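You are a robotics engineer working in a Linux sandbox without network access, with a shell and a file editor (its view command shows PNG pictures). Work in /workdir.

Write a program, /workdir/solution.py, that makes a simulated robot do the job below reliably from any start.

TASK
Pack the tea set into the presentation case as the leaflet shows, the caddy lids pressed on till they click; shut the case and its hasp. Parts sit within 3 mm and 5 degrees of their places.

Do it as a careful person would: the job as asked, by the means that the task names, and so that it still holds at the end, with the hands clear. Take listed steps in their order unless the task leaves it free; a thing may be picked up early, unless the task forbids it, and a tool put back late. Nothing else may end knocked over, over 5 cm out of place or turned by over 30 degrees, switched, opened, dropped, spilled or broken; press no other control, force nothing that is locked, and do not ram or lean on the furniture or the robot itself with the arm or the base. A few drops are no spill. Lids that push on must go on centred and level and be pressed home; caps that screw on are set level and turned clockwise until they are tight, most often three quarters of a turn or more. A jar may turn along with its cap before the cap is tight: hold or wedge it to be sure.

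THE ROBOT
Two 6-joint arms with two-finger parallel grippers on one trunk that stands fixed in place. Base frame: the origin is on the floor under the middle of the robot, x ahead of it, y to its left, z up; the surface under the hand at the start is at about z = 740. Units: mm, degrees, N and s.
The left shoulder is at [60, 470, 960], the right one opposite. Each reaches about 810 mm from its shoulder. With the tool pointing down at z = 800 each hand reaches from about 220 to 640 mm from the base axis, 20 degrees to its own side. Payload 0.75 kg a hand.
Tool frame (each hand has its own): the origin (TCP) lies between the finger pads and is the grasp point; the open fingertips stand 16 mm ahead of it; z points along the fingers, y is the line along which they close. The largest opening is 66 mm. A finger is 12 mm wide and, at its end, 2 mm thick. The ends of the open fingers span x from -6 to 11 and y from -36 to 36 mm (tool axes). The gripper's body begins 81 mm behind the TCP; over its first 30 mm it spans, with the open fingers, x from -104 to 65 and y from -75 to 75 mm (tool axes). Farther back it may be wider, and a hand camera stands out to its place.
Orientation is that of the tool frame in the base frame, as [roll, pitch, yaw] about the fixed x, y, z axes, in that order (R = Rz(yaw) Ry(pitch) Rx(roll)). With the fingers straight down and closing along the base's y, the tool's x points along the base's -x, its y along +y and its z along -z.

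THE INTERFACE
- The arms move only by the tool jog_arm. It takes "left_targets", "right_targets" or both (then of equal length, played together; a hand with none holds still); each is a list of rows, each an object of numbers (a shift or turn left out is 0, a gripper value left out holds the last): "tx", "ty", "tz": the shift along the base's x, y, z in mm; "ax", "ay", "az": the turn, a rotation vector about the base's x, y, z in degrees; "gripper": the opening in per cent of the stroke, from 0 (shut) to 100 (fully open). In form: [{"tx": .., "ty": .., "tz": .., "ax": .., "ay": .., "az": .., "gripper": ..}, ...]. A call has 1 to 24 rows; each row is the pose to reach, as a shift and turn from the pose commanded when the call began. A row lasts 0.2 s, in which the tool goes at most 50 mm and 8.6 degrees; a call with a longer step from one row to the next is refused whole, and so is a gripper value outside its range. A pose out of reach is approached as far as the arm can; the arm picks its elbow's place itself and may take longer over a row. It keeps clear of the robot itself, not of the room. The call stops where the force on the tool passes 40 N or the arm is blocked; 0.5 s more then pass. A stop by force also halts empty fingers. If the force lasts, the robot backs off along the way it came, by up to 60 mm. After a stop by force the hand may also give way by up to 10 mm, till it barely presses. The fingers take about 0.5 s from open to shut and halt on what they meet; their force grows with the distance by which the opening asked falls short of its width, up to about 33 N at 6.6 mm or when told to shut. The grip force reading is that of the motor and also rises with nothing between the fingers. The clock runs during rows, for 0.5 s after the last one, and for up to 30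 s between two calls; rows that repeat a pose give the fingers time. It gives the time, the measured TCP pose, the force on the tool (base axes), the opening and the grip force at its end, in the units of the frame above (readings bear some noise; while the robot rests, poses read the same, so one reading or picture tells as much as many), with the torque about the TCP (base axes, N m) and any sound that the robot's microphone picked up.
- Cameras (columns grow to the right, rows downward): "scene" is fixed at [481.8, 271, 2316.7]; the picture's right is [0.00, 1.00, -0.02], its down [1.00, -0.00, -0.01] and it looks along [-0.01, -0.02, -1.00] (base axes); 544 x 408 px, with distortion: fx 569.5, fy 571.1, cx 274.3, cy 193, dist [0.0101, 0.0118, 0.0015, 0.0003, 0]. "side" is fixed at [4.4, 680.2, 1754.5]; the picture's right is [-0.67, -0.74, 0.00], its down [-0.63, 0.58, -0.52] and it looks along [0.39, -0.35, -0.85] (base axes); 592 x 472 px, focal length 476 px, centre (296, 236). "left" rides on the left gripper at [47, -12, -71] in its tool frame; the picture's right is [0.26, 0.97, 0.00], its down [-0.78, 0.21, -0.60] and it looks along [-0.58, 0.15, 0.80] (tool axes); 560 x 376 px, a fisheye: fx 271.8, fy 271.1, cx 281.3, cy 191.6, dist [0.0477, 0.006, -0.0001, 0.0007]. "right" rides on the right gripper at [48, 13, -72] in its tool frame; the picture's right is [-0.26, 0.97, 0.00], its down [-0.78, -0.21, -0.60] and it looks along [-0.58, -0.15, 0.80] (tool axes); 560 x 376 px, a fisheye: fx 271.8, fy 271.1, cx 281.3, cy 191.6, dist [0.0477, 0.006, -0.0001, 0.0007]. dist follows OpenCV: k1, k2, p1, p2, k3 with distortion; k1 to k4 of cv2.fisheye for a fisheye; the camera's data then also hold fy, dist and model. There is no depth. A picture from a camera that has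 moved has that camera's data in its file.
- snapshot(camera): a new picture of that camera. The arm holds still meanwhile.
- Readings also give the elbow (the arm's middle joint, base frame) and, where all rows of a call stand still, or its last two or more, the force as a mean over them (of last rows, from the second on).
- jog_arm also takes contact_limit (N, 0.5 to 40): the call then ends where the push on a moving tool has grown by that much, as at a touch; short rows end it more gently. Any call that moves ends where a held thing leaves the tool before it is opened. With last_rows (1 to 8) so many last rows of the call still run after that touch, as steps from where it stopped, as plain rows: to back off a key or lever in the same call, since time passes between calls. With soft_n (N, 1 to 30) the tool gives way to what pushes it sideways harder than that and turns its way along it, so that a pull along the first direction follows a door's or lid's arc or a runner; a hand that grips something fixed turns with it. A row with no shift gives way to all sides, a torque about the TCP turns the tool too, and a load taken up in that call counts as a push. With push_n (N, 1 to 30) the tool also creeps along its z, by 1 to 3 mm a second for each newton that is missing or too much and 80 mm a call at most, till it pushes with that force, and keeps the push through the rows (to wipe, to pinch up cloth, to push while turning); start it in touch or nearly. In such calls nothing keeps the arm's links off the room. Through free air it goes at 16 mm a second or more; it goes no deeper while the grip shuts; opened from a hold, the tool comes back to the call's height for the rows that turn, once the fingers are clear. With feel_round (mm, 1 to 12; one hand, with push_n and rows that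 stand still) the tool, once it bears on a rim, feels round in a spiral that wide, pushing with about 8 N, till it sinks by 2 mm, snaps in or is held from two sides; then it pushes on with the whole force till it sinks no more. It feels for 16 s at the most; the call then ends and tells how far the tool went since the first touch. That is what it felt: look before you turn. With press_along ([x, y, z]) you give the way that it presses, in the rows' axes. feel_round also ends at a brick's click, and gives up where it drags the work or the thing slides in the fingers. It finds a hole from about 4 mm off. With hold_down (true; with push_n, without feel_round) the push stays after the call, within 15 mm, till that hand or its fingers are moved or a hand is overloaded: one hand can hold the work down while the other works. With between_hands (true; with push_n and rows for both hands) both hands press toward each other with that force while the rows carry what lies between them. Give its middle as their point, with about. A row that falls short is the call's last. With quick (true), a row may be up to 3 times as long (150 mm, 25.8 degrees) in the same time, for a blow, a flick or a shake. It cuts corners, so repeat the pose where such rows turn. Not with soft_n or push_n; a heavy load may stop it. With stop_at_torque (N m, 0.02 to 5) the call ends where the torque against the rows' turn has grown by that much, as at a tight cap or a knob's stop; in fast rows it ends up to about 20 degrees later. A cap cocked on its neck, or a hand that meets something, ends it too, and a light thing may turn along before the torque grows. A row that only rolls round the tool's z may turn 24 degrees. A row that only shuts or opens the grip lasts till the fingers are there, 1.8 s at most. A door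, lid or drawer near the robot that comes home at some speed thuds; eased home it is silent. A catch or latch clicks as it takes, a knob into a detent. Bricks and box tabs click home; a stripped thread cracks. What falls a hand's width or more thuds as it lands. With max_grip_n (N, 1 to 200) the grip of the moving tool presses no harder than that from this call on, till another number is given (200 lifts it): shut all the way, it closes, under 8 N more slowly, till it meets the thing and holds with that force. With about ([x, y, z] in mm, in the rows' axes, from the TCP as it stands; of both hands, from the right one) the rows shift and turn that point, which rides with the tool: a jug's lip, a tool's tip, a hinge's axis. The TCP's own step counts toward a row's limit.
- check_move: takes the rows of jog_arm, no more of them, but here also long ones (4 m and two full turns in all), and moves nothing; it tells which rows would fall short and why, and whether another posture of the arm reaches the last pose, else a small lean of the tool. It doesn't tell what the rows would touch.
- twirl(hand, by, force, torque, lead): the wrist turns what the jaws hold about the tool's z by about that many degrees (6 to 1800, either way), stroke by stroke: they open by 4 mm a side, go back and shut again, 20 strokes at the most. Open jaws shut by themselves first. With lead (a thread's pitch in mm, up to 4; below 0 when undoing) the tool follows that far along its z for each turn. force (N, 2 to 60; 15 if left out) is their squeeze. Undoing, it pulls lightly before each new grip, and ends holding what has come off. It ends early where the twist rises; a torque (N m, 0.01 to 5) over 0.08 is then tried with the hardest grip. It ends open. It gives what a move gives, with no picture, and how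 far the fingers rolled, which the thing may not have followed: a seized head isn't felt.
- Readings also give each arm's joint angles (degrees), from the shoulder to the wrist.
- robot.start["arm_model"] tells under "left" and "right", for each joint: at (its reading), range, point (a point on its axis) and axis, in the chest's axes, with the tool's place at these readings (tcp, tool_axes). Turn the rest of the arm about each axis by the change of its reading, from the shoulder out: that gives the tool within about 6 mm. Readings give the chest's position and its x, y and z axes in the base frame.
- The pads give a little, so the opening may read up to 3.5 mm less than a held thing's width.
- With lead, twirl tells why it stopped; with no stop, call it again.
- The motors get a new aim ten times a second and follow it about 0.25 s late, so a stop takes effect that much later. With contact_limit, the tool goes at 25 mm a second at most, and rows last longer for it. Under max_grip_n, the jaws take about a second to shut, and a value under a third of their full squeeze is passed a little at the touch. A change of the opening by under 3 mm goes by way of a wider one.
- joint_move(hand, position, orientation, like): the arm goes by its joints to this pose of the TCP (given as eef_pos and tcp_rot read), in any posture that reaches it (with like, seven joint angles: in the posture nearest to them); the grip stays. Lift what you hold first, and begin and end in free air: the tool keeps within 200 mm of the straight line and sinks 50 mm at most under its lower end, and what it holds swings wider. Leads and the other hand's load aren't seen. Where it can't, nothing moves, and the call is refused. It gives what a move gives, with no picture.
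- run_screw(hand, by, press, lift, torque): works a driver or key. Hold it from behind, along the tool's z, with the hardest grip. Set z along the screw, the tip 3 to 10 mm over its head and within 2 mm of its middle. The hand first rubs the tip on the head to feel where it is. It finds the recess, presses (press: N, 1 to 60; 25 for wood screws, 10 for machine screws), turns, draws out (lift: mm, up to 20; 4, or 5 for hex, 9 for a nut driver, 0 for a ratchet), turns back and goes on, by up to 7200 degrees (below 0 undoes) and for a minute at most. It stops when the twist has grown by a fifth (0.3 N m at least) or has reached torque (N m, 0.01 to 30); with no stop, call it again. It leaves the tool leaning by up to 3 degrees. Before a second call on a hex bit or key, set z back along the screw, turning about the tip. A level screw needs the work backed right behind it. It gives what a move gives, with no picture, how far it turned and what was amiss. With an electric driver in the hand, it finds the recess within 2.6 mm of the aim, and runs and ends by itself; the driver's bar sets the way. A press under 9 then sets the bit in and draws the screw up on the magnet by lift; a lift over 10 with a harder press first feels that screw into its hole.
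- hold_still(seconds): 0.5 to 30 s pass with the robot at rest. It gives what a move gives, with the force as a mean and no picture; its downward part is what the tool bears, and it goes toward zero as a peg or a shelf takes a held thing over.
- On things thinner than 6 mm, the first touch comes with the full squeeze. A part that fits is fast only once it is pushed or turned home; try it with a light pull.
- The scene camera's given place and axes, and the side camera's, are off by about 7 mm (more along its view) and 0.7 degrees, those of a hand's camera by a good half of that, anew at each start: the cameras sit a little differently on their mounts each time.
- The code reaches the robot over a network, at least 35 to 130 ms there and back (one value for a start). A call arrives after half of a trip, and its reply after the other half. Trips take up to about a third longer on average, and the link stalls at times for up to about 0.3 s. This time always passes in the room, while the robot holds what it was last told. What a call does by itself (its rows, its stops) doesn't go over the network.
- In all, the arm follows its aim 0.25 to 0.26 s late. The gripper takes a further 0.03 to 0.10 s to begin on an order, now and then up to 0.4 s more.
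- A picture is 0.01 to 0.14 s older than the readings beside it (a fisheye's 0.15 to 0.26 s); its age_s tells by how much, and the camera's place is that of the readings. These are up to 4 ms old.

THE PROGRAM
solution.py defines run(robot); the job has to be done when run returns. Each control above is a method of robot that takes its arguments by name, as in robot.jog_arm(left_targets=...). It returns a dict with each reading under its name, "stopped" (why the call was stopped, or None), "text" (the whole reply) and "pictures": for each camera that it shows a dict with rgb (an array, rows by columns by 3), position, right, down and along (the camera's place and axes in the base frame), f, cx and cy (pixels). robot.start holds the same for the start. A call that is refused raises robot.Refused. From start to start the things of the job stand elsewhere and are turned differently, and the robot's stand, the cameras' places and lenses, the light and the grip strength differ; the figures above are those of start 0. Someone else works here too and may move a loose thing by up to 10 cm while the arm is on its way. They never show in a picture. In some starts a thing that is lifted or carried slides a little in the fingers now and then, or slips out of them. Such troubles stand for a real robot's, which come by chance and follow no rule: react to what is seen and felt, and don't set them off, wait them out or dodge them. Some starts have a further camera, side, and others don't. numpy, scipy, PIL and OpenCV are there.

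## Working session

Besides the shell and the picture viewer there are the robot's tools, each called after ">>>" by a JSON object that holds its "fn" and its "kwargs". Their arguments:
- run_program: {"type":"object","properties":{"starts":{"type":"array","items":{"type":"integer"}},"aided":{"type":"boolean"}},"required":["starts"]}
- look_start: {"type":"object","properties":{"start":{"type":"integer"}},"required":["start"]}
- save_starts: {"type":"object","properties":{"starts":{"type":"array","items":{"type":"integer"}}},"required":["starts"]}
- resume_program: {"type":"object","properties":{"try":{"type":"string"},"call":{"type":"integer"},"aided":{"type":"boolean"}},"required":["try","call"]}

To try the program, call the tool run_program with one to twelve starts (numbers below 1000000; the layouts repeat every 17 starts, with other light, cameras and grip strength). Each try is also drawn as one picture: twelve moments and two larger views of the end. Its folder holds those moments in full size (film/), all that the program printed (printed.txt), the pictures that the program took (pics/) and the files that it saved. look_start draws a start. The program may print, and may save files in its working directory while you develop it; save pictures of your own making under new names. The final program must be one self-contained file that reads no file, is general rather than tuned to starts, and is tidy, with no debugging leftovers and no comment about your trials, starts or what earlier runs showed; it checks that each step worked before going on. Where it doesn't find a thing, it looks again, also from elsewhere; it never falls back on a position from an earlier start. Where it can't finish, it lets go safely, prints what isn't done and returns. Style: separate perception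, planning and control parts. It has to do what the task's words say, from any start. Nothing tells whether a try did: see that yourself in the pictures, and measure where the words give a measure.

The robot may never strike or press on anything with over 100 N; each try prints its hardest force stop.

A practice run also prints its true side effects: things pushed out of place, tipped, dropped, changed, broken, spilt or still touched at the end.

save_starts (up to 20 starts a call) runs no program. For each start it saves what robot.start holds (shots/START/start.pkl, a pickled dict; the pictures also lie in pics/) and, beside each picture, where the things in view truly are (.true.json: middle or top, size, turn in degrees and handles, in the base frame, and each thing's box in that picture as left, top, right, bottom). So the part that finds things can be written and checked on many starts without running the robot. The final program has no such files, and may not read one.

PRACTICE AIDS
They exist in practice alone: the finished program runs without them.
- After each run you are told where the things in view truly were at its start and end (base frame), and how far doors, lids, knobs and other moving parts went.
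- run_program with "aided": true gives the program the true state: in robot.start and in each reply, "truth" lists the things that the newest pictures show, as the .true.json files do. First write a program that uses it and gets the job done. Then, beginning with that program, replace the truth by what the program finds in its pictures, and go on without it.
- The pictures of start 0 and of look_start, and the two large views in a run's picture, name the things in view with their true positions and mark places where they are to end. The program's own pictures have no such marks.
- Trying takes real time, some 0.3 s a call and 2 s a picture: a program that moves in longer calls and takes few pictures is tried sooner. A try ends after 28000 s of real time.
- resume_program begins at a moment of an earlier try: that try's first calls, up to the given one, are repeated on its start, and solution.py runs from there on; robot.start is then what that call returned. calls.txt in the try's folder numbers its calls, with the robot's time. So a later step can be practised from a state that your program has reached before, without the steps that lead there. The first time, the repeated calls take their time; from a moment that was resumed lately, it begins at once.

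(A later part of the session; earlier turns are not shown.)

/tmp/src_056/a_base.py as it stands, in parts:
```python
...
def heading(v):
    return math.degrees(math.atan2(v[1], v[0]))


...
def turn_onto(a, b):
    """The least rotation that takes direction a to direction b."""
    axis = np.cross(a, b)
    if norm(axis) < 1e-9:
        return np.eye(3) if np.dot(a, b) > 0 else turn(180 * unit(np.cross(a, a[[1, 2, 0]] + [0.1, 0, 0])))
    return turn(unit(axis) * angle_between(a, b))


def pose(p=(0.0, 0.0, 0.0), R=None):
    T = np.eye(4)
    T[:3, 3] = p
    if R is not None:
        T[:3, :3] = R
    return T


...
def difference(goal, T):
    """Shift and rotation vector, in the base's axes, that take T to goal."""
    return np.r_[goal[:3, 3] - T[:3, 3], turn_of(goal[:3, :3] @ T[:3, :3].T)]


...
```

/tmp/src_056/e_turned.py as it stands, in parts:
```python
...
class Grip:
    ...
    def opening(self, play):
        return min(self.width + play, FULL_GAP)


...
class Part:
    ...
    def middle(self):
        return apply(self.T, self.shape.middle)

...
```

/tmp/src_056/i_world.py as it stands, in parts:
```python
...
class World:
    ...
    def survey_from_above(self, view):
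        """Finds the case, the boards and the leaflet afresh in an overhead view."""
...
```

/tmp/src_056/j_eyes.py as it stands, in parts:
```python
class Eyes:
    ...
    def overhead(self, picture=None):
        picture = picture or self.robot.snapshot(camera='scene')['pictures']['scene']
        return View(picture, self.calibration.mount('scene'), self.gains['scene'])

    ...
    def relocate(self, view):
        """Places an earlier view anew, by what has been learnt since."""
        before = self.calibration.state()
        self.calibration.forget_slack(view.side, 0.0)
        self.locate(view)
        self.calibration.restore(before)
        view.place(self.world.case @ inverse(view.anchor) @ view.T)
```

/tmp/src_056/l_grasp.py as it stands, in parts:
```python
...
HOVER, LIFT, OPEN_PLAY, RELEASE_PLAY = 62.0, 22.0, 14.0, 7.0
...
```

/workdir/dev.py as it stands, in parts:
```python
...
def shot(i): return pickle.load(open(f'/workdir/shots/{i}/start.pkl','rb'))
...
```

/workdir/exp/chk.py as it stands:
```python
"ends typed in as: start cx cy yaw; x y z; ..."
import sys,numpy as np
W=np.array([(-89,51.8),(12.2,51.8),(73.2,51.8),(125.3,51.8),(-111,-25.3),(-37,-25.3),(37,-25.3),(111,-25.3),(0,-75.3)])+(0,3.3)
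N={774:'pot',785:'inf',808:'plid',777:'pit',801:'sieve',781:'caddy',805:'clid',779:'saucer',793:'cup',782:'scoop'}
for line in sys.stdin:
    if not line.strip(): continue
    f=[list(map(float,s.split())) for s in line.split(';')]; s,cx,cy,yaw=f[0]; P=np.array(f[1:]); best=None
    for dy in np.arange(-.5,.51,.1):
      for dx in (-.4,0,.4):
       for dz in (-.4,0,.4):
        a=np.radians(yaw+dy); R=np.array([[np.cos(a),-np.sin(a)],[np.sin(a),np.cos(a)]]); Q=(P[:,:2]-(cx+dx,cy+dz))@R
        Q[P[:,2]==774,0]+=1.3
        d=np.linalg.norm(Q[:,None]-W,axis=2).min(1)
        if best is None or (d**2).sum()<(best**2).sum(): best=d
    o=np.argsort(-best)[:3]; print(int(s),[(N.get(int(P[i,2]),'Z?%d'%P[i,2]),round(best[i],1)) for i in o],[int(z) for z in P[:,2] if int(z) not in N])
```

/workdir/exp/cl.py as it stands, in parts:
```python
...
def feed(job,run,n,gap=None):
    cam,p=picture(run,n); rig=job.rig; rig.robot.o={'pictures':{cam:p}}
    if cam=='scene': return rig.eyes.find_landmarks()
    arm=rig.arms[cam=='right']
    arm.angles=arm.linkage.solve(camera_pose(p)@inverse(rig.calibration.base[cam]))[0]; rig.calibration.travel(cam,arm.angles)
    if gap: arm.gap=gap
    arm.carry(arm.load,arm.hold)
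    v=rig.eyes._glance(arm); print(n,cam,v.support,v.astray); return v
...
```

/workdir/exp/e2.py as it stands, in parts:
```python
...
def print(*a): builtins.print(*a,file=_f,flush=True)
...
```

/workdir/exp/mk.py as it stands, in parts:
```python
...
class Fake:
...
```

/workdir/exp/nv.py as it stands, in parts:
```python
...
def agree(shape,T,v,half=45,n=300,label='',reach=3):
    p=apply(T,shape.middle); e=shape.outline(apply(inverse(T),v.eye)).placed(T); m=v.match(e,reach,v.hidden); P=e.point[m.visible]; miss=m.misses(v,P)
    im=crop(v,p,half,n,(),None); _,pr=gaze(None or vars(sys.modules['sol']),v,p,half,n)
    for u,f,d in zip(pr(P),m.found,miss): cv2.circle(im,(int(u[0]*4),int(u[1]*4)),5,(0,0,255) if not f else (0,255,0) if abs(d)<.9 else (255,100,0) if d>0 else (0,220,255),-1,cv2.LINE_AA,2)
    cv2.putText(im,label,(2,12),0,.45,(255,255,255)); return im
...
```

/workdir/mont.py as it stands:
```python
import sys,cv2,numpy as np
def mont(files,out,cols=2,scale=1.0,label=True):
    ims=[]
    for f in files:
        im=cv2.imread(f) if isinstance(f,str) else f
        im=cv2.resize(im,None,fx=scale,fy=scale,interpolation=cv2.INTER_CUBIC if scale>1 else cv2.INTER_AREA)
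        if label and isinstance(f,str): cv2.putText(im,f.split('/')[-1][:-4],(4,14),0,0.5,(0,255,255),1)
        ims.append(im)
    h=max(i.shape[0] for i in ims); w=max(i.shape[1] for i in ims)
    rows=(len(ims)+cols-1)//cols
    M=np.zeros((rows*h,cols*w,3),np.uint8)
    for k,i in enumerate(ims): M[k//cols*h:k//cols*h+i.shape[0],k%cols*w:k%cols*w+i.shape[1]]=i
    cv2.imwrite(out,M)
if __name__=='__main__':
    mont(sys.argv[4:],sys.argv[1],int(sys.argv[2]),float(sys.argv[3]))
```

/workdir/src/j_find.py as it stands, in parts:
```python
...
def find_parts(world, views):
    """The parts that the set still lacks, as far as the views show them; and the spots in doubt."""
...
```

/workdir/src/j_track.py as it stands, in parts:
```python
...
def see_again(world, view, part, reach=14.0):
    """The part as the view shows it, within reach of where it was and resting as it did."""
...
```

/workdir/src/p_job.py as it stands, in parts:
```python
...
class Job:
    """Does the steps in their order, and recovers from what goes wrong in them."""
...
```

```bash
cd /workdir; for r in runs/060_start*; do echo $r $(stat -c %y $r/pics/000_left.png | cut -c12-19) $(stat -c %y $(ls $r/pics/*.png | tail -1) | cut -c12-19) $(stat -c %y $r/film.png | cut -c12-19); done; ./py exp/chk.py <<'E'
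158 462 121 -88;514 213 774;515 212 785;515 212 808;519 110 777;519 110 801;521 49 781;522 -2 781;438 231 779;444 84 793;440 156 779;441 158 793;446 11 779;437 232 793;447 12 793;390 118 782
159 475 135 -88;527 229 774;528 228 785;528 227 808;531 126 777;531 127 801;534 63 781;534 13 781;452 245 779;452 173 779;455 97 793;456 24 779;402 132 782;534 63 805;534 13 805
160 478 18 -89;530 110 774;531 109 785;531 108 808;534 7 777;534 7 801;536 -54 781;537 -106 781;455 127 779;456 56 793;455 55 779;460 -92 793;456 -18 779;458 -18 793;460 -94 779;454 128 793
161 476 19 -89;531 110 774;532 109 785;532 9 777;532 8 801;534 -52 781;535 -104 781;455 57 779;458 -16 793;456 -18 779;457 -92 793;457 -92 779;404 19 782;534 -52 805;535 -104 805
162 471 -30 -89;526 61 774;528 61 785;527 60 808;528 -41 777;528 -41 801;527 -102 781;528 -155 781;448 80 779;449 -69 793;449 7 779;449 -141 779;450 8 793;450 -68 779;449 -141 793;398 -30 782
163 471 66 -89;524 159 774;525 157 785;524 156 808;527 55 777;527 56 801;528 -8 781;529 -57 781;450 102 779;446 176 793;448 176 779;453 -44 793;449 30 779;448 101 793;452 -45 779;451 30 793
164 469 69 -92;527 158 774;527 157 785;526 156 808;524 56 777;524 56 801;523 -7 781;523 -57 781;452 180 779;445 -42 793;445 -42 779;451 180 793;450 105 779;448 106 793;448 34 779;447 33 793
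165 485 -33 -91;542 57 774;542 57 785;542 56 808;540 -44 777;539 -45 801;540 -106 781;538 -158 781;465 78 779;464 80 793;460 -144 779;464 6 793;465 6 779;462 -69 793;462 -69 779;461 -143 793
166 448 106 -89;501 196 774;500 194 785;499 194 808;503 93 777;502 93 801;503 33 781;504 -19 781;424 216 779;424 217 793;425 142 779;427 -5 793;427 -4 779;425 68 793;374 105 782;503 33 805
167 496 -30 -88;550 61 774;550 60 785;550 61 808;552 -39 777;552 -39 801;555 -100 781;555 -154 781;474 -68 779;478 -143 793;471 78 779;475 -67 793;474 7 779;470 80 793;479 -141 779;473 7 793
E
grep -n "def plan_leg" -B2 -A40 src/*.py | cut -d- -f3- | cut -c1-150; grep -n "class LegPlanner" -A125 src/*.py | cut -d- -f3- | cut -c1-150
```

```text
runs/060_start157 00:00:00 00:00:00 00:00:00
runs/060_start158 00:00:00 00:00:00 00:00:00
runs/060_start159 00:00:00 00:00:00 00:00:00
runs/060_start160 00:00:00 00:00:00 00:00:00
runs/060_start161 00:00:00 00:00:00 00:00:00
runs/060_start162 00:00:00 00:00:00 00:00:00
runs/060_start163 00:00:00 00:00:00 00:00:00
runs/060_start164 00:00:00 00:00:00 00:00:00
runs/060_start165 00:00:00 00:00:00 00:00:00
runs/060_start166 00:00:00 00:00:00 00:00:00
runs/060_start167 00:00:00 00:00:00 00:00:00
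158 [('cup', np.float64(3.6)), ('cup', np.float64(2.3)), ('saucer', np.float64(2.2))] []
159 [('saucer', np.float64(2.3)), ('sieve', np.float64(2.0)), ('inf', np.float64(1.9))] []
160 [('saucer', np.float64(2.3)), ('saucer', np.float64(1.8)), ('cup', np.float64(1.3))] []
161 [('cup', np.float64(3.5)), ('inf', np.float64(2.6)), ('pot', np.float64(1.8))] []
162 [('inf', np.float64(2.5)), ('cup', np.float64(2.3)), ('sieve', np.float64(1.4))] []
163 [('caddy', np.float64(2.5)), ('cup', np.float64(2.0)), ('saucer', np.float64(1.7))] []
164 [('saucer', np.float64(2.3)), ('saucer', np.float64(2.1)), ('caddy', np.float64(1.9))] []
165 [('saucer', np.float64(1.9)), ('pit', np.float64(1.7)), ('inf', np.float64(1.6))] []
166 [('plid', np.float64(2.9)), ('inf', np.float64(2.0)), ('saucer', np.float64(1.7))] []
167 [('saucer', np.float64(2.3)), ('caddy', np.float64(1.9)), ('pot', np.float64(1.7))] []


src/l_grasp.py:271:def plan_leg(rig, parts, target):
    """One of the parts with its next leg toward the target; or a neighbour that hinders it, with a leg aside."""
    plans = []
    for part in sorted(parts, key=lambda part: norm(part.middle - target.T[:3, 3])):
        leg = LegPlanner(rig, part).plan(target)
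        if leg and leg.risk < RISKY:
            return part, leg
        plans += [(part, leg)] if leg else []
    for part in parts:
        if not LegPlanner(rig, part).can_take():
            near = [other for other in rig.world.parts
                    if not other.place and 0.0 < norm(other.middle - part.middle) < 160.0]
            near.sort(key=lambda other: norm(other.middle - part.middle))
            for but in [[other] for other in near] + [near[:count] for count in range(2, len(near) + 1)]:
                leg = LegPlanner(rig, part, but).can_take() and LegPlanner(rig, but[0]).fetch(
                    lambda points, radius: np.linalg.norm(points - part.middle, axis=1) < 150.0)
                if leg:
                    return but[0], leg
    if not plans:
        raise Lost(parts[0], 'cannot be taken as it lies')
    return min(plans, key=lambda plan: plan[1].risk)


def plan_twist(rig, teapot):
    """The arm and its grasp, in the case's frame, that take the packed teapot by its neck."""
    stack = [part for part in rig.world.parts if norm((part.middle - teapot.middle)[:2]) < 15.0]
    neck = Part(TEAPOT_NECK, rig.world.case @ teapot.place.T @ pose(UP * TEAPOT.profile[-2, 1]))
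    leg = LegPlanner(rig, neck, stack).leg(neck.T, Target(neck.T))
    if not leg:
        raise Trouble('no way is found to turn the teapot')
    return leg.arm, inverse(rig.world.case) @ neck.T @ leg.grasp


def stop_height(arm, target):
    """How high over its seat the arm's load hangs when it is seated or the fingertips are about to meet the rim."""
    up = target.T[2, :3]
    tips = (apply(inverse(arm.hold), hand_balls(arm.gap)[:, :3]) @ up).min() - (arm.load.shape.body @ up).min()
    return max(target.sunk + 0.4 - tips, 0.0) if target.sunk or not target.place else 0.0


def way_in(rig, arm, seat, target):
src/l_grasp.py:103:class LegPlanner:
    """Finds carries for one part among the others."""

    def __init__(self, rig, part, but=(), case=None):
        """The parts in but are left out, and the case may be taken to stand at another pose."""
        world = rig.world
        self.rig, self.world, self.part, self.shape = rig, world, part, part.shape
        self.ground = world.grounds(case)
        self.obstacles = world.furniture() + world.case_solids(case)[1:] + world.part_solids([part, *but])
        self.others = {arm: self.obstacles + [rig.parked_hand(rig.other(arm))] for arm in rig.arms}
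        self.leans = np.arange(-100, 101, 10) if is_lying(part.T) else np.r_[-55:-44:5, -40:41:10, 45:56:5]
        self.grasps = ring_grasps(part, self.leans + 180 * (part.tilt > UPSIDE_DOWN),
                                  self.nearest_linkage(part.T).distance(part.middle))
        self.known = {}

    def can_take(self):
        return any(self.pick_risks(arm, self.part.T).min() < RISKY for arm in self.rig.arms)

    def pick_risks(self, arm, T):
        key = arm, T.tobytes()
            poses = facing(self.shape, T, arm.linkage) @ self.grasps
            gap = self.part.grip.opening(OPEN_PLAY)
            self.known[key] = pose_risks(arm, poses, gap, self.ground, self.others[arm], 1.0, LIFT)

    def place_risks(self, arm, target, grasps, dip=5.0):
        """Risks and poses of the tool, for each of the target's turns and each grasp."""
        poses = target.poses(self.shape, arm.linkage)[:, None] @ grasps
        others = [solid for solid in self.others[arm] if solid.distance(apply(solid.to_own, target.T[:3, 3])) > 1.0]
        gap = self.part.grip.opening(RELEASE_PLAY)
        return pose_risks(arm, poses, gap, self.ground, others, dip, target.entry + LIFT), poses

    def arrival_risks(self, arm, target):
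        """For each grasp, the risk of the best way to set the part down."""
        key = arm, target
            alike = self.shape.round and target.T[2, 2] > 0.999
            grasps = self.grasps[:, :1] if alike else self.grasps
            risks = self.place_risks(arm, target, grasps.reshape(-1, 4, 4))[0].min(0).reshape(grasps.shape[:2])
            self.known[key] = risks * (2.0 if target.place else 1.0)

    def leg(self, T, target):
        """The best single carry from the pose T to the target, or None."""
        legs, leaning = [], 0.002 * np.abs(self.leans)[:, None] * (T[2, 2] > 0.8)
        for arm in self.rig.arms:
            if max(arm.linkage.distance(T[:3, 3]), arm.linkage.distance(target.T[:3, 3])) < 775.0:
                risks = self.pick_risks(arm, T)
                if np.isfinite(risks).any():
                    risks = risks + self.arrival_risks(arm, target) + leaning
                if np.isfinite(risks).any():
                    spun = inverse(T) @ facing(self.shape, T, arm.linkage)
                    grasp = spun @ self.grasps[np.unravel_index(risks.argmin(), risks.shape)]
                    rest = target if target.place else Target(target.T @ inverse(spun))
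                    legs.append(Leg(risks.min() + 0.04 * self.rig.is_parked(arm), arm, grasp, rest))
        return safest(legs)

    def free_spots(self, cost, count, keep_out=None):
        """Level spots with room around them, back from the table's edge, the cheapest first and some way apart."""
        world, radius = self.world, min(self.shape.span, 28.0)
        grid = np.meshgrid(np.arange(-176, 260, 8.0), np.arange(-520, 520, 12.0), [0.0])
        points = world.middle + np.stack(grid, -1).reshape(-1, 3)
        points[:, 2] = world.ground(points)
        ring = Edges.circle(np.zeros(3), radius + 4.0, ANY_CHANGE, 8).point
        around = points[:, None] + ring
        level = np.all(world.ground(around) == points[:, 2:], 1) & world.in_work_area(around).all(1)
        points = points[level & ~world.over_case(points)]
        column = points[:, None] + UP * vec(6, 20, 40, 70)[:, None]
        room = room_of(column, radius, self.obstacles + world.case_solids())
        toward_edge = np.maximum(world.edge + 110.0 - points[:, 0], 0.0)
        costs = cost(points) - 2.0 * np.minimum(room, 30.0) + 0.025 * toward_edge ** 2
        costs[room < 8.0] = np.inf
        if keep_out is not None:
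            costs[keep_out(points, self.shape.span)] = np.inf
        spots = []
        while len(spots) < count and np.isfinite(costs.min()):
            spots.append(points[costs.argmin()])
            costs[np.linalg.norm(points - spots[-1], axis=1) < 55.0] = np.inf
        return spots

    def rests(self, spot, tilt, azimuth):
        """Targets on the ground at the spot, with the part tilted by so much, in the turns that differ."""
        turns = [0.0] if self.shape.round and tilt < 45 else np.arange(0, 180 if self.shape is SCOOP else 360, 45.0)
        solids = self.obstacles + ([] if self.world.over_case(spot) else self.world.case_solids())
        for yaw in turns:
            T = pose(spot, turn_z(azimuth + yaw) @ turn([0.0, tilt, 0.0]))
            if tilt > 45:
                T = shifted(T, (spot - apply(T, self.shape.middle)) * vec(1, 1, 0))
            T = self.world.dropped(self.shape, T)
            points = apply(T, np.vstack(self.shape.hulls))
            low = points[points[:, 2] < spot[2] + 12.0]
            if (np.all(self.world.ground(low) == spot[2]) and self.world.in_work_area(low - vec(8, 0, 0)).all()
                    and room_of(points[None], 0.0, solids)[0] > 5.0):
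                yield Target(T)

    def by_way_of(self, relay, target):
        """The first of two legs, with the risk of both."""
        second = self.leg(relay.T, target)
        first = second and self.leg(self.part.T, relay)
        return first and Leg(first.risk + second.risk + 0.25, first.arm, first.grasp, first.target)

    def nearest_linkage(self, T):
        return min((arm.linkage for arm in self.rig.arms), key=lambda linkage: linkage.distance(T[:3, 3]))

    def plan(self, target):
        """The first leg of the best way to the target, straight there or by way of a free spot; or None.

        A part that has to change hands may also be set down on the case's insert.
        """
        if self.part.tilt > UPSIDE_DOWN:
            return self.fetch()
        best = self.leg(self.part.T, target)
        ends = [self.nearest_linkage(T).shoulder for T in (self.part.T, target.T)]

        def stretch(points):
            return np.max([np.abs(np.linalg.norm((points - end)[:, :2], axis=1) - 400.0) for end in ends], 0)

        if not best or best.risk > 0.9:
            spots = self.free_spots(stretch, 6)
            if self.shape.round and ends[0] is not ends[1]:
                spots[2:2] = apply(self.world.case, INSERT_FLATS)
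            for number, spot in enumerate(spots):
                best = safest([best] + [self.by_way_of(relay, target) for relay in self.rests(spot, 0.0, 0.0)])
                if best and best.risk < 1.0 + number:
                    break
```

```bash
cd /workdir && cat exp/t10.py; grep -n "def see_again" -A32 src/j_track.py | cut -c1-150; grep -n "def are_alike" -A8 src/*.py | cut -c1-170; grep -n "shunned" src/*.py | cut -c1-170
```

```text
from cl import *
from nv import agree
import io,contextlib
sol.say=print
def setup(run,scene,upto,k):
    s=int(run.split('start')[1]); job=Job(Fake(shot(s))); rig=job.rig; W=job.world
    ns=sorted(int(os.path.basename(f).split('_')[0]) for f in glob.glob(f'/workdir/runs/{run}/pics/*.png')); out=[]
    with contextlib.redirect_stdout(io.StringIO()):
        W.survey_from_above(rig.eyes.overhead(rig.robot.start['pictures']['scene']))
        for n in [n for n in ns if n>0][:20]+[n for n in ns if scene<=n<=upto]:
            v=feed(job,run,n,66)
            if n==scene: W.parts=[Part(p.shape,W.case@p.T) for p in PLACES[:k]]; [setattr(q,'place',p) for q,p in zip(W.parts,PLACES)]
            if n>scene: v.n=n; out.append(v)
        for v in out: rig.eyes.relocate(v)
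    return job,out
if __name__=='__main__':
    run,scene,upto,k,name=sys.argv[1],*map(int,sys.argv[2:5]),sys.argv[5]
    job,views=setup(run,scene,upto,k); W=job.world
    found,doubt=find_parts(W,views); W.parts+=found; print([(p.shape.name,round(p.merit,2),round(p.tilt)) for p in found],len(doubt))
    p=[p for p in found if p.shape.name==name][0]; print(p.middle)
    ims=[agree(p.shape,p.T,v,p.shape.span+15,300,str(v.n)) for v,_ in best_sights(W,views,p.middle,3)]
    leg=LegPlanner(job.rig,p).plan(W.target_at([pl for pl in PLACES if pl.shape is p.shape][0])); print('leg',leg and (leg.risk,leg.arm.side,lean_of(p.T@leg.grasp),bool(leg.target.place)))
    for n in map(int,sys.argv[7:]):
        v=feed(job,run,n,p.grip.opening(OPEN_PLAY)); s=see_again(W,v,p); print(n,s.merit,s.tilt,difference(s.T,p.T)); p.T=s.T; ims.append(agree(p.shape,p.T,v,p.shape.span+15,300,str(n)))
    mont(ims,'v/%s.png'%sys.argv[6],5,1)
27:def see_again(world, view, part, reach=14.0):
28-    """The part as the view shows it, within reach of where it was and resting as it did."""
29-    shape, shifts = part.shape, disc(reach, 1.5)
30-    sights = [(view, world.hidden_at(view, part.middle, [part]))]
31-    turns = [0.0] if shape is not SCOOP and abs(part.T[2, 2]) > 0.9 else [0.0, -9.0, 9.0]
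32-    prior = spread(8, 8, 0.7, 0.02, 0.02, 10) if abs(part.T[2, 2]) > 0.9999 else LYING_TILTED
33-    starts = [(part.T, prior)]
34-    for angle in turns:
35-        T = turned_about(part.T, part.middle, turn_z(angle))
36-        starts.append((shifted(T, shifts[contrast(shape.core, T, sights, shifts).argmax()]), prior))
37-    seen = best_rest(shape, starts, sights)
38-    if shape is SCOOP and seen.merit < SURE:
39-        anew = identify_scoop(world, sights, pose(seen.middle, seen.T[:3, :3]))
40-        return anew if anew.merit > seen.merit + 0.1 else seen
41-    return trimmed(swivelled(seen, sights), sights)
42-
43-
44-def see_packed(world, views, part, place):
45-    """The part as the views show it: seated at its place, unless they show plainly that it is caught above it."""
46-    sights = [(view, world.hidden_at(view, part.top, [part] + world.beneath(place))) for view in views]
47-    seated, shifts = world.seated(part, place), disc(6.0, 1.5)
48-    backdrop = CHINA if part.shape in (POT_LID, SIEVE) else 0
49-
50-    def fitted(lift, prior, search):
51-        shape = Sunk(part.shape, place.sunk + 1.0 - lift if place.sunk else -1.0, backdrop)
52-        T = shifted(seated, UP * lift)
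53-        if search:
54-            T = shifted(T, shifts[contrast(shape, T, sights, shifts).argmax()])
55-        seen = best_rest(shape, [(T, prior)], sights)
56-        if part.shape in BOWLS:
57-            seen = best_rest(shape, [(seen.T, LEANING)], sights)
58-        return Part(part.shape, seen.T, seen.merit)
59-
src/k_plan.py:29:def are_alike(poses, T):
src/k_plan.py-30-    """Which of the poses lie within a hand's width and some 25 degrees of T."""
src/k_plan.py-31-    near = np.linalg.norm(poses[:, :3, 3] - T[:3, 3], axis=1) < 100.0
src/k_plan.py-32-    return near & (np.sum(poses[:, :3, :3] * T[:3, :3], (1, 2)) > 2.8)
src/k_plan.py-33-
src/k_plan.py-34-
src/k_plan.py-35-def room_of(points, radii, solids):
src/k_plan.py-36-    """For each row of balls, the least distance to the solids, up to FAR."""
src/k_plan.py-37-    room = np.full(points.shape[:-1], FAR)
src/l_grasp.py:70:    for T in arm.shunned:
src/m_control.py:79:        self.shunned = []  # poses to which it has failed to get
src/n_rig.py:37:        for T in arm.shunned:
src/n_rig.py:65:            arm.shunned.append(goal)
src/o_handle.py:38:            arm.shunned.append(part.T @ leg.grasp)
```

>>> {"fn": "save_starts", "kwargs": {"starts": [157,158,161,162]}}

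```text
shots/157: start.pkl, pics/000_scene.true.json, pics/000_right.true.json, pics/000_left.true.json, pics/000_side.true.json
shots/158: start.pkl, pics/000_scene.true.json, pics/000_right.true.json, pics/000_left.true.json, pics/000_side.true.json
shots/161: start.pkl, pics/000_scene.true.json, pics/000_right.true.json, pics/000_left.true.json, pics/000_side.true.json
shots/162: start.pkl, pics/000_scene.true.json, pics/000_right.true.json, pics/000_left.true.json, pics/000_side.true.json
```

```bash
cd /workdir && ls runs/060_start157/pics/*scene.png; cat exp/cups.py; head -30 exp/cl.py; cat > exp/t14.py <<'E'
from cl import *
from nv import agree
import io,contextlib
run='060_start157'; job=Job(Fake(shot(157))); rig=job.rig; W=job.world
ns=sorted(set(int(os.path.basename(f).split('_')[0]) for f in glob.glob(f'/workdir/runs/{run}/pics/*.png')))
with contextlib.redirect_stdout(io.StringIO()):
    W.survey_from_above(rig.eyes.overhead(rig.robot.start['pictures']['scene']))
    views=[feed(job,run,n,66) for n in ns if 0<n<=22][1:]
    for v in views: rig.eyes.relocate(v)
    found,doubt=find_parts(W,views)
    p=[p for p in found if p.shape.name=='pitcher'][0]; W.parts=[p]
    for n in (133,135,137,155): feed(job,run,n,66)
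print(p.middle,p.tilt,heading(p.T[:3,2]))
ims=[]
for n in (160,163,167,171,174,178,180,185,188):
    with contextlib.redirect_stdout(io.StringIO()):
        v=feed(job,run,n,p.grip.opening(OPEN_PLAY)); s=see_again(W,v,p)
    s.T = pose(s.T[:3, 3], turn_onto(p.T[:3, 2], s.T[:3, 2]) @ p.T[:3, :3])
    print(n,round(s.merit,2),s.middle.round(1),round(s.tilt),round(heading(s.T[:3,2])),difference(s.T,p.T).round(1),flush=True); p.T=s.T; ims.append(agree(p.shape,p.T,v,p.shape.span+15,300,str(n)))
mont(ims,'v/a.png',5,1)
E
time timeout 100 ./py exp/t14.py
```

```text
runs/060_start157/pics/000_scene.png
runs/060_start157/pics/004_scene.png
runs/060_start157/pics/062_scene.png
runs/060_start157/pics/133_scene.png
runs/060_start157/pics/210_scene.png
"cups.py RUN: the late views of a clean run, registered, into a pickle"
from cl import *
import io,contextlib
def late(run,count=52):
    s=int(run.split('start')[1]); job=Job(Fake(shot(s))); rig=job.rig; W=job.world
    W.survey_from_above(rig.eyes.overhead(rig.robot.start['pictures']['scene']))
    files=sorted(glob.glob(f'/workdir/runs/{run}/pics/*.png'))
    ns=sorted((int(os.path.basename(f).split('_')[0]),'scene' in f) for f in files)
    ns=[a for a in ns if a[0]>0]
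    cut=ns[-12][0]
    last=max(n for n,sc in ns if sc and n<=ns[-count-12][0])
    first=[n for n,sc in ns if n<last][:22]
    out=[]
    for n in first+[last]+[n for n,_ in ns[-count-12:] if n<=cut+200]:
        with contextlib.redirect_stdout(io.StringIO()):
            try: v=feed(job,run,n,58)
            except Trouble: continue
        if n==last: W.parts=[Part(p.shape,W.case@p.T) for p in PLACES]; [setattr(q,'place',p) for q,p in zip(W.parts,PLACES)]
        if n>last and hasattr(v,'support'): v.n=n; out.append(v)
    for v in out: v.place(W.case@inverse(v.anchor)@v.T); v.anchor=W.case
    return job,out
if __name__=='__main__':
    job,views=late(sys.argv[1]); W=job.world
    for pl in PLACES[13:17]:
        part=W.packed(pl); print(pl.name)
        for v in views:
            if not v.shows(apply(part.T,CUP.body[-18:])).mean()>0.6 or norm(v.eye-part.top)>330: continue
            seen=see_packed(W,[v],part,pl)
            if seen.merit>0.5:
                d=apply(inverse(W.case),seen.middle)-apply(pl.T,CUP.middle); e=apply(inverse(W.case),v.eye)-apply(pl.T,UP*34)
                print('  ',v.n,v.side[0],'slant %2.0f az %4.0f dist %3.0f'%(angle_between(e,UP),heading(e),norm(e)),'merit %.2f'%seen.merit,d,'tilt %.1f'%seen.tilt,np.round(v.support.get('case',0)),v.astray)
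"pictures of a clean run, fed to a job from a dev run of the same start"
from ck import *
from mont import mont
def picture(run,n):
    f=glob.glob(f'/workdir/runs/{run}/pics/{n:03d}_*.png')[0]
    return f.split('_')[-1][:-4], dict(json.load(open(f[:-3]+'json')),rgb=cv2.imread(f)[...,::-1].copy())
def feed(job,run,n,gap=None):
    cam,p=picture(run,n); rig=job.rig; rig.robot.o={'pictures':{cam:p}}
    if cam=='scene': return rig.eyes.find_landmarks()
    arm=rig.arms[cam=='right']
    arm.angles=arm.linkage.solve(camera_pose(p)@inverse(rig.calibration.base[cam]))[0]; rig.calibration.travel(cam,arm.angles)
    if gap: arm.gap=gap
    arm.carry(arm.load,arm.hold)
    v=rig.eyes._glance(arm); print(n,cam,v.support,v.astray); return v
def show_fit(job,v,s=1.0,reach=3):
    W=job.world; cov=job.rig.eyes._covered(v,4); items=[]
    for name,T in W.landmarks().items():
        e=W.landmark_outline(name,apply(inverse(T),v.eye)).placed(T); m=v.match(e,reach,cov); P=e.point[m.visible]
        if len(P):
            miss=m.misses(v,P); ok=m.found&(np.abs(miss)<.9); items+=[(P[ok],(0,255,0)),(P[~ok],(0,0,255))]
    return draw(v,items,s)
def job_from(run,upto,first=None):
    s=int(run.split('start')[1]); job=Job(Fake(shot(s))); rig=job.rig
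    rig.world.survey_from_above(rig.eyes.overhead(rig.robot.start['pictures']['scene']))
    ns=sorted(int(os.path.basename(f).split('_')[0]) for f in glob.glob(f'/workdir/runs/{run}/pics/*.png'))
    for n in ns:
        if 0<n<=upto: feed(job,run,n,66)
    return job
def pose_at(job,run,n):
    cam,p=picture(run,n); C=job.rig.calibration
[468.8 528.9 765.5] 90.7990375222263 80.52270549966607
160 0.66 [467.4 537.7 764.3] 90 -98 [   6.4   58.2   -1.6 -108.    16.  -141.5]
163 0.49 [470.6 537.4 764.3] 91 85 [  -2.6  -49.9    0.5   50.8   -7.7 -168.8]
167 0.72 [467.9 540.6 765.4] 91 -99 [  3.3  52.8   1.1 -79.    9.9 156.5]
171 0.55 [469.8 535.7 766.1] 93 81 [ -5.7 -54.3   1.6 173.5 -27.1 -13.2]
174 0.75 [468. 541. 766.] 92 -99 [   5.9   54.7   -0.6 -172.    27.2   19.4]
178 0.51 [470.3 538.4 766.5] 92 -100 [ 2.6 -2.7  0.8  0.7 -0.1 -0.7]
180 0.58 [469.2 532.7 766.4] 91 81 [ -9.1 -55.   -0.6 164.4 -26.2 -57.2]
185 0.73 [467.9 540.5 765.5] 91 -99 [   6.3   57.2   -1.1 -173.6   26.9   27.3]
188 0.5 [470.4 538.4 766.8] 91 -100 [ 2.8 -2.1  1.3 -0.3  0.1 -0.6]
real	0m18.340s
user	0m17.906s
sys	0m0.248s
```

```bash
cd /workdir; grep -n "def swivelled" -A28 src/*.py | cut -d- -f3- | cut -c1-150; grep -n "def trimmed" -A22 src/*.py | cut -d- -f3- | cut -c1-150; grep -n "swivelled(" src/*.py; grep -n "^SEEN\|WELL_SEEN.*=" src/*.py; diff solution.py /tmp/solution_059.py && echo same
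```

```text
src/j_find.py:229:def swivelled(part, sights):
    """The part; if it lies on its side and fits only fairly, turned about its middle to where it fits best."""
    if not (is_lying(part.T) and 0.3 < part.merit < SURE):
        return part
    shape, shifts, guesses = part.shape, disc(3.0, 1.5), []
    for tilt in [part.tilt] + [tilt for tilt in shape.tilts if tilt % 180 and abs(tilt - part.tilt) > 4.0]:
        for yaw in range(0, 360, 6):
            R = turn_z(yaw) @ turn([0, tilt, 0])
            T = pose(part.middle - R @ shape.middle, R)
            merits = contrast(shape.core, T, sights[:3], shifts)
            guesses.append((merits.max(), shifted(T, shifts[merits.argmax()]), LYING_TILTED))
    best = best_rest(shape, [guess[1:] for guess in sorted(guesses, key=lambda guess: -guess[0])[:8]], sights)
    return best if best.merit > part.merit + 0.04 else part


def grounded(world, part, sights, slant):
    """The part; if it stands level but off the ground under its middle, slid along the line of sight to that height."""
    def gap(part):
        return world.ground(part.middle) - part.T[2, 3]

    if part.tilt > 1.0 or abs(gap(part)) < 4.0 or world.over_case(part.middle, 30.0):
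        return part
    other = best_rest(part.shape, [(shifted(part.T, gap(part) * (UP + slant)), LYING_FLAT)], sights)
    return other if abs(gap(other)) < 4.0 and other.merit > part.merit - 0.08 else part


def identify(world, sights, spot, shapes):
    """For each shape that may lie at the spot, the part that best explains the views."""
    slant = np.mean([(view.eye - spot) / (view.eye - spot)[2] for view, _ in sights], 0) - UP
src/j_track.py:10:def trimmed(part, sights):
    """The part; the teapot turned a little, till its spout and handle cover what is least tinted in the pictures."""
    def merit(angle):
        total, T = -0.17 * abs(angle), part.T @ pose(R=turn_z(angle))
        for view, hidden in sights:
            edges = TEAPOT.tubes(apply(inverse(T), view.eye)).placed(T)
            uv = view.project(edges.point + vec(-1.2, 1.2)[:, None, None] * edges.outward)
            level = np.log(sample(view.image, uv) + 3)
            inner, outer = np.minimum(np.linalg.norm(level[..., ::2] - level[..., 1:2], axis=-1), 0.45)
            total += (outer - inner) @ (sample(hidden, uv, 1, cv2.INTER_NEAREST) == 0).all(0)
        return total

    if part.shape is TEAPOT:
        part.T = part.T @ pose(R=turn_z(max(range(-20, 21), key=merit)))
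    return part


def see_again(world, view, part, reach=14.0):
    """The part as the view shows it, within reach of where it was and resting as it did."""
    shape, shifts = part.shape, disc(reach, 1.5)
    sights = [(view, world.hidden_at(view, part.middle, [part]))]
    turns = [0.0] if shape is not SCOOP and abs(part.T[2, 2]) > 0.9 else [0.0, -9.0, 9.0]
    prior = spread(8, 8, 0.7, 0.02, 0.02, 10) if abs(part.T[2, 2]) > 0.9999 else LYING_TILTED
src/j_find.py:229:def swivelled(part, sights):
src/j_find.py:278:    fits = [grounded(world, swivelled(part, sights), sights, slant) if part.merit > best - 0.15 else part
src/j_track.py:41:    return trimmed(swivelled(seen, sights), sights)
src/j_find.py:9:SEEN, WELL_SEEN, SURE = 0.45, 0.53, 0.7  # shares of a part's edges that the pictures bear out
same
```

View /workdir/v/a.png

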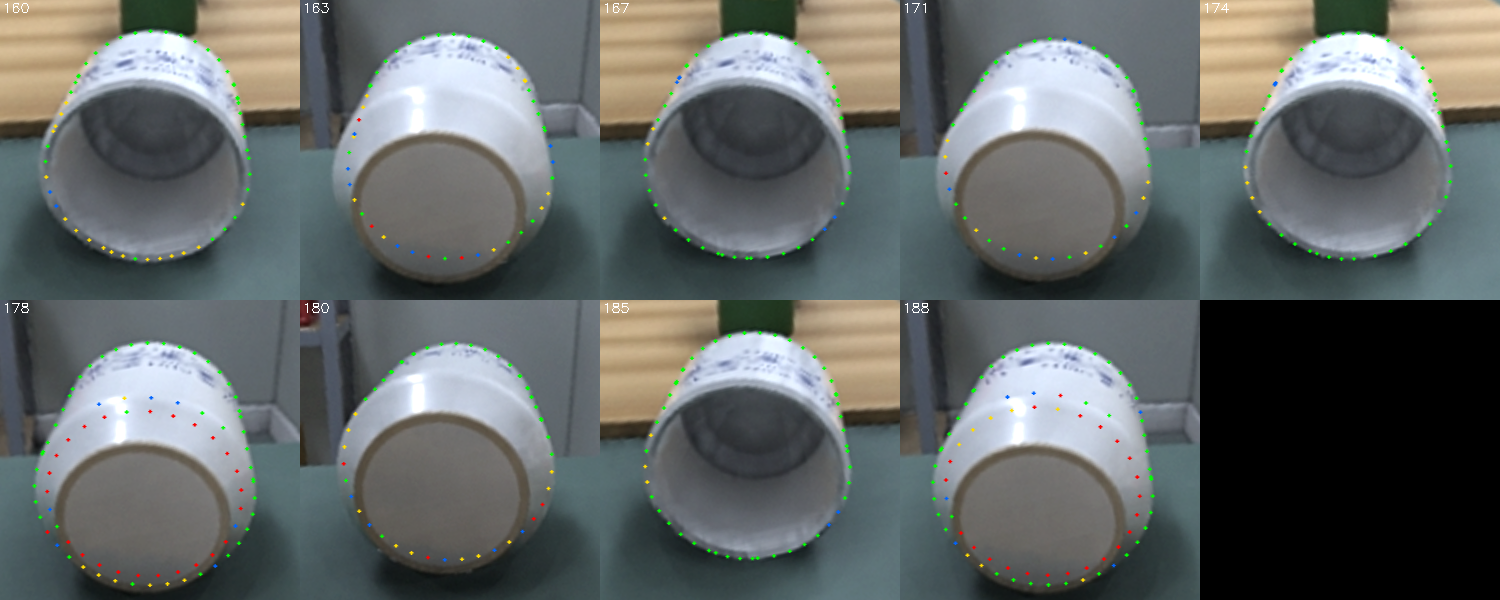

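```bash
cd /workdir; sed -e "s/^ims=\[\]/ims=[]; sol.swivelled=lambda part,sights: part; T0=p.T/" -e "s/for n in (160,163,167,171,174,178,180,185,188):/for n in (160,167,174,185,163,178):\n    p.T=T0/" exp/t14.py > exp/t15.py; (timeout 60 ./py exp/t15.py > /tmp/t15.txt 2>&1 &  timeout 60 ./py exp/cups.py 060_start158 > /tmp/c158.txt 2>&1; timeout 60 ./py exp/cups.py 060_start161 > /tmp/c161.txt 2>&1; wait); cat /tmp/t15.txt; cut -c1-110 /tmp/c158.txt | tail -45; echo; cut -c1-110 /tmp/c161.txt | tail -45
```

```text
[468.8 528.9 765.5] 90.7990375222263 80.52270549966607
160 0.6 [466.4 529.7 765.5] 88 81 [-2.3  0.7 -1.1  2.3 -0.4  0.2]
167 0.62 [466.3 530.1 765.5] 88 81 [-2.5  1.1 -1.1  2.5 -0.4  0.2]
174 0.59 [466.3 530.2 765.8] 89 81 [-2.4  1.3 -0.7  2.2 -0.4  0.2]
185 0.6 [466.3 530.2 765.6] 89 81 [-2.3  1.2 -0.9  2.3 -0.4  0.3]
163 0.71 [468.1 526.  765.9] 88 80 [-0.9 -2.9 -0.7  2.3 -0.4 -0.5]
178 0.72 [468.2 526.2 766.2] 88 80 [-0.7 -2.7 -0.5  2.6 -0.4 -0.2]
cup 1
   580 l slant 19 az -115 dist 151 merit 0.84 [-1.1 -0.8  0.8] tilt 1.4 [74. 80.] []
   599 r slant 71 az  -31 dist 327 merit 0.61 [ 0.4 -0.1 -0. ] tilt 0.7 [62. 64.] []
   611 l slant 30 az  -41 dist 124 merit 0.73 [-0.3 -0.1 -0.4] tilt 0.6 [74. 91.] []
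   613 l slant 32 az  -39 dist 118 merit 0.74 [ 0.2 -0.3 -0. ] tilt 1.3 [59. 79.] []
   625 l slant 25 az  -37 dist 155 merit 0.77 [-0.4 -0.1  0.1] tilt 0.6 [71. 75.] []
   722 l slant 24 az  -66 dist 288 merit 0.71 [-0.7 -0.1  0. ] tilt 1.0 [93. 98.] []
   724 l slant 37 az  -42 dist 322 merit 0.65 [-0.2 -0.1  0.1] tilt 0.6 [74. 86.] []
   726 l slant 36 az  -10 dist 316 merit 0.73 [ 0.4 -0.2  0.4] tilt 0.2 [81. 89.] []
   730 l slant 36 az  -21 dist 176 merit 0.79 [ 0.2 -0.4  0.2] tilt 0.6 [63. 74.] []
cup 2
   611 l slant 25 az -123 dist 118 merit 0.53 [-2.2  6.  10.3] tilt 4.8 [74. 91.] []
   613 l slant 25 az -122 dist 110 merit 0.51 [-0.3  6.   1.3] tilt 3.4 [59. 79.] []
   625 l slant 18 az -120 dist 148 merit 0.86 [-0.   0.7  0.2] tilt 1.1 [71. 75.] []
   711 l slant 35 az -103 dist 109 merit 0.74 [-0.1  1.1 -0.5] tilt 0.7 [65. 93.] []
   713 l slant 39 az  -99 dist 100 merit 0.76 [-0.1  1.1 -0.6] tilt 0.4 [60. 86.] ['right board']
   720 l slant 27 az  -99 dist 140 merit 0.75 [-0.1  0.9 -0.1] tilt 0.4 [58. 74.] []
   722 l slant 23 az -104 dist 286 merit 0.70 [0.4 0.7 0.1] tilt 1.7 [93. 98.] []
   724 l slant 30 az  -62 dist 296 merit 0.75 [-0.   0.6  0.2] tilt 0.4 [74. 86.] []
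   726 l slant 24 az  -16 dist 279 merit 0.68 [0.2 0.9 0. ] tilt 0.9 [81. 89.] []
   728 l slant 25 az  175 dist 201 merit 0.76 [0.  1.1 0. ] tilt 0.4 [66. 68.] []
cup 3
   664 r slant 47 az  -42 dist 150 merit 0.78 [-0.1  1.2 -0.1] tilt 0.9 [69. 78.] []
   722 l slant 29 az -133 dist 301 merit 0.66 [-0.6  0.7  0.5] tilt 0.4 [93. 98.] []
   724 l slant 27 az  -92 dist 288 merit 0.66 [-0.8  1.2  0.1] tilt 0.3 [74. 86.] []
   726 l slant 11 az  -41 dist 259 merit 0.76 [-0.7  1.4  0.3] tilt 1.5 [81. 89.] []
   728 l slant 41 az  177 dist 241 merit 0.74 [-0.9  1.5  0.2] tilt 0.4 [66. 68.] []
cup 4
   676 r slant 34 az  -53 dist 103 merit 0.60 [-1.1  4.9 10.2] tilt 6.2 [59. 72.] []
   682 r slant 28 az  -51 dist 150 merit 0.82 [-0.8  1.3  0.7] tilt 1.4 [56. 70.] []
   697 r slant 59 az  -75 dist 174 merit 0.69 [-1.1  0.8  0. ] tilt 0.8 [81. 99.] []
   701 l slant 59 az -106 dist 173 merit 0.75 [-1.9  1.3  0.2] tilt 0.5 [48. 50.] []
   724 l slant 30 az -122 dist 299 merit 0.67 [-2.1  1.3  0.3] tilt 0.8 [74. 86.] []
   728 l slant 52 az  178 dist 295 merit 0.70 [-2.2  1.9  0.2] tilt 0.4 [66. 68.] []

   571 l slant 16 az -115 dist 155 merit 0.85 [ 0.7 -1.7  0.3] tilt 0.7 [67. 71.] []
   612 r slant 54 az  -35 dist 270 merit 0.75 [ 2.3 -2.2  0.2] tilt 0.7 [89. 94.] []
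   614 r slant 61 az   -7 dist 317 merit 0.71 [ 2.1 -1.   0.1] tilt 0.5 [45. 49.] []
   655 r slant 58 az  -19 dist 215 merit 0.58 [ 2.6 -0.5  0.7] tilt 0.4 [43. 65.] []
   657 r slant 38 az  -32 dist 317 merit 0.75 [ 2.3 -1.7  0.1] tilt 0.7 [74. 77.] []
   661 r slant 46 az  -49 dist 227 merit 0.83 [ 1.7 -2.  -0. ] tilt 0.7 [87. 99.] []
   666 l slant  4 az  159 dist 188 merit 0.68 [ 1.5 -1.1  0.5] tilt 2.7 [71. 73.] []
   668 l slant 33 az  -27 dist 178 merit 0.81 [ 2.4 -1.7  1. ] tilt 0.9 [61. 72.] []
   672 l slant 34 az   88 dist 177 merit 0.79 [1.3 0.1 0.7] tilt 0.5 [66. 68.] []
   674 l slant 44 az   87 dist 148 merit 0.77 [1.6 0.1 0.6] tilt 0.9 [74. 87.] []
   682 l slant  4 az  147 dist 184 merit 0.62 [ 1.6 -0.6 -0. ] tilt 1.9 [66. 68.] []
   684 l slant 33 az  -26 dist 179 merit 0.81 [ 2.8 -1.7  1. ] tilt 1.1 [53. 58.] []
cup 2
   591 r slant 49 az  -45 dist 148 merit 0.80 [-1.   0.9 -0.2] tilt 0.7 [56. 64.] []
   612 r slant 46 az  -50 dist 228 merit 0.70 [-1.2  0.7  0. ] tilt 0.2 [89. 94.] []
   614 r slant 53 az  -10 dist 256 merit 0.64 [-0.3  1.7 -0.1] tilt 0.9 [45. 49.] []
   655 r slant 46 az  -30 dist 161 merit 0.59 [0.3 1.7 0.3] tilt 1.3 [43. 65.] []
   657 r slant 29 az  -49 dist 285 merit 0.80 [-0.6  1.1 -0.1] tilt 0.6 [74. 77.] []
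   661 r slant 39 az  -75 dist 203 merit 0.81 [-1.4  1.1 -0.4] tilt 0.4 [87. 99.] []
   666 l slant 25 az  177 dist 206 merit 0.78 [-1.9  1.6  0.3] tilt 0.6 [71. 73.] []
   672 l slant 39 az  125 dist 190 merit 0.71 [-1.7  2.6  0.3] tilt 0.4 [66. 68.] []
   674 l slant 49 az  124 dist 164 merit 0.78 [-1.5  2.6  0.6] tilt 0.9 [74. 87.] []
   682 l slant 25 az  175 dist 203 merit 0.77 [-1.7  1.5  0.1] tilt 0.8 [66. 68.] []
cup 3
   603 r slant 34 az  -47 dist 103 merit 0.54 [-5.7  6.7 -0.2] tilt 6.6 [61. 80.] []
   610 r slant 30 az  -46 dist 146 merit 0.78 [-0.9  1.9  0.4] tilt 0.8 [52. 60.] []
   612 r slant 39 az  -76 dist 205 merit 0.78 [-1.4  1.4 -0.2] tilt 1.5 [89. 94.] []
   614 r slant 40 az  -16 dist 203 merit 0.80 [-0.   2.7  0.3] tilt 1.1 [45. 49.] []
   644 r slant 39 az  -78 dist 101 merit 0.77 [-0.1  3.2 -1.4] tilt 1.7 [51. 76.] ['left board']
   646 r slant 44 az  -76 dist  89 merit 0.57 [ 0.6  2.5 -0.1] tilt 5.0 [36. 63.] ['left board']
   655 r slant 29 az  -67 dist 130 merit 0.76 [0.1 3.6 0.7] tilt 0.3 [43. 65.] []
   657 r slant 23 az  -81 dist 271 merit 0.80 [-1.2  2.4 -0.7] tilt 1.2 [74. 77.] []
   659 r slant 30 az  -15 dist 298 merit 0.79 [-0.7  2.8  0.2] tilt 0.3 [106. 118.] []
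   661 r slant 40 az -108 dist 204 merit 0.79 [-1.4  1.9 -0.1] tilt 0.9 [87. 99.] []
   663 r slant 40 az  -47 dist 203 merit 0.73 [-1.2  1.9  0.1] tilt 1.1 [64. 70.] []
   666 l slant 41 az  178 dist 246 merit 0.76 [-2.3  2.7  0.4] tilt 0.5 [71. 73.] []
   682 l slant 41 az  177 dist 243 merit 0.75 [-2.4  2.8  0.7] tilt 0.9 [66. 68.] []
cup 4
   610 r slant 24 az -115 dist 139 merit 0.51 [-1.7 -8.9 -0.4] tilt 3.8 [52. 60.] []
   614 r slant 22 az  -34 dist 168 merit 0.59 [ 9.2 -4.2 -0.2] tilt 4.1 [45. 49.] []
   626 r slant 24 az  -66 dist 106 merit 0.53 [-4.9  6.7 -0.5] tilt 4.4 [46. 72.] []
   633 r slant 16 az  -66 dist 149 merit 0.85 [0.5 0.4 0.3] tilt 0.9 [50. 60.] []
   659 r slant 17 az  -29 dist 270 merit 0.83 [0.8 0.6 0.3] tilt 1.5 [106. 118.] []
   661 r slant 47 az -133 dist 231 merit 0.76 [-0.2 -0.  -0. ] tilt 1.0 [87. 99.] []
   663 r slant 31 az  -81 dist 183 merit 0.79 [-0.2 -0.   0.3] tilt 0.9 [64. 70.] []
```

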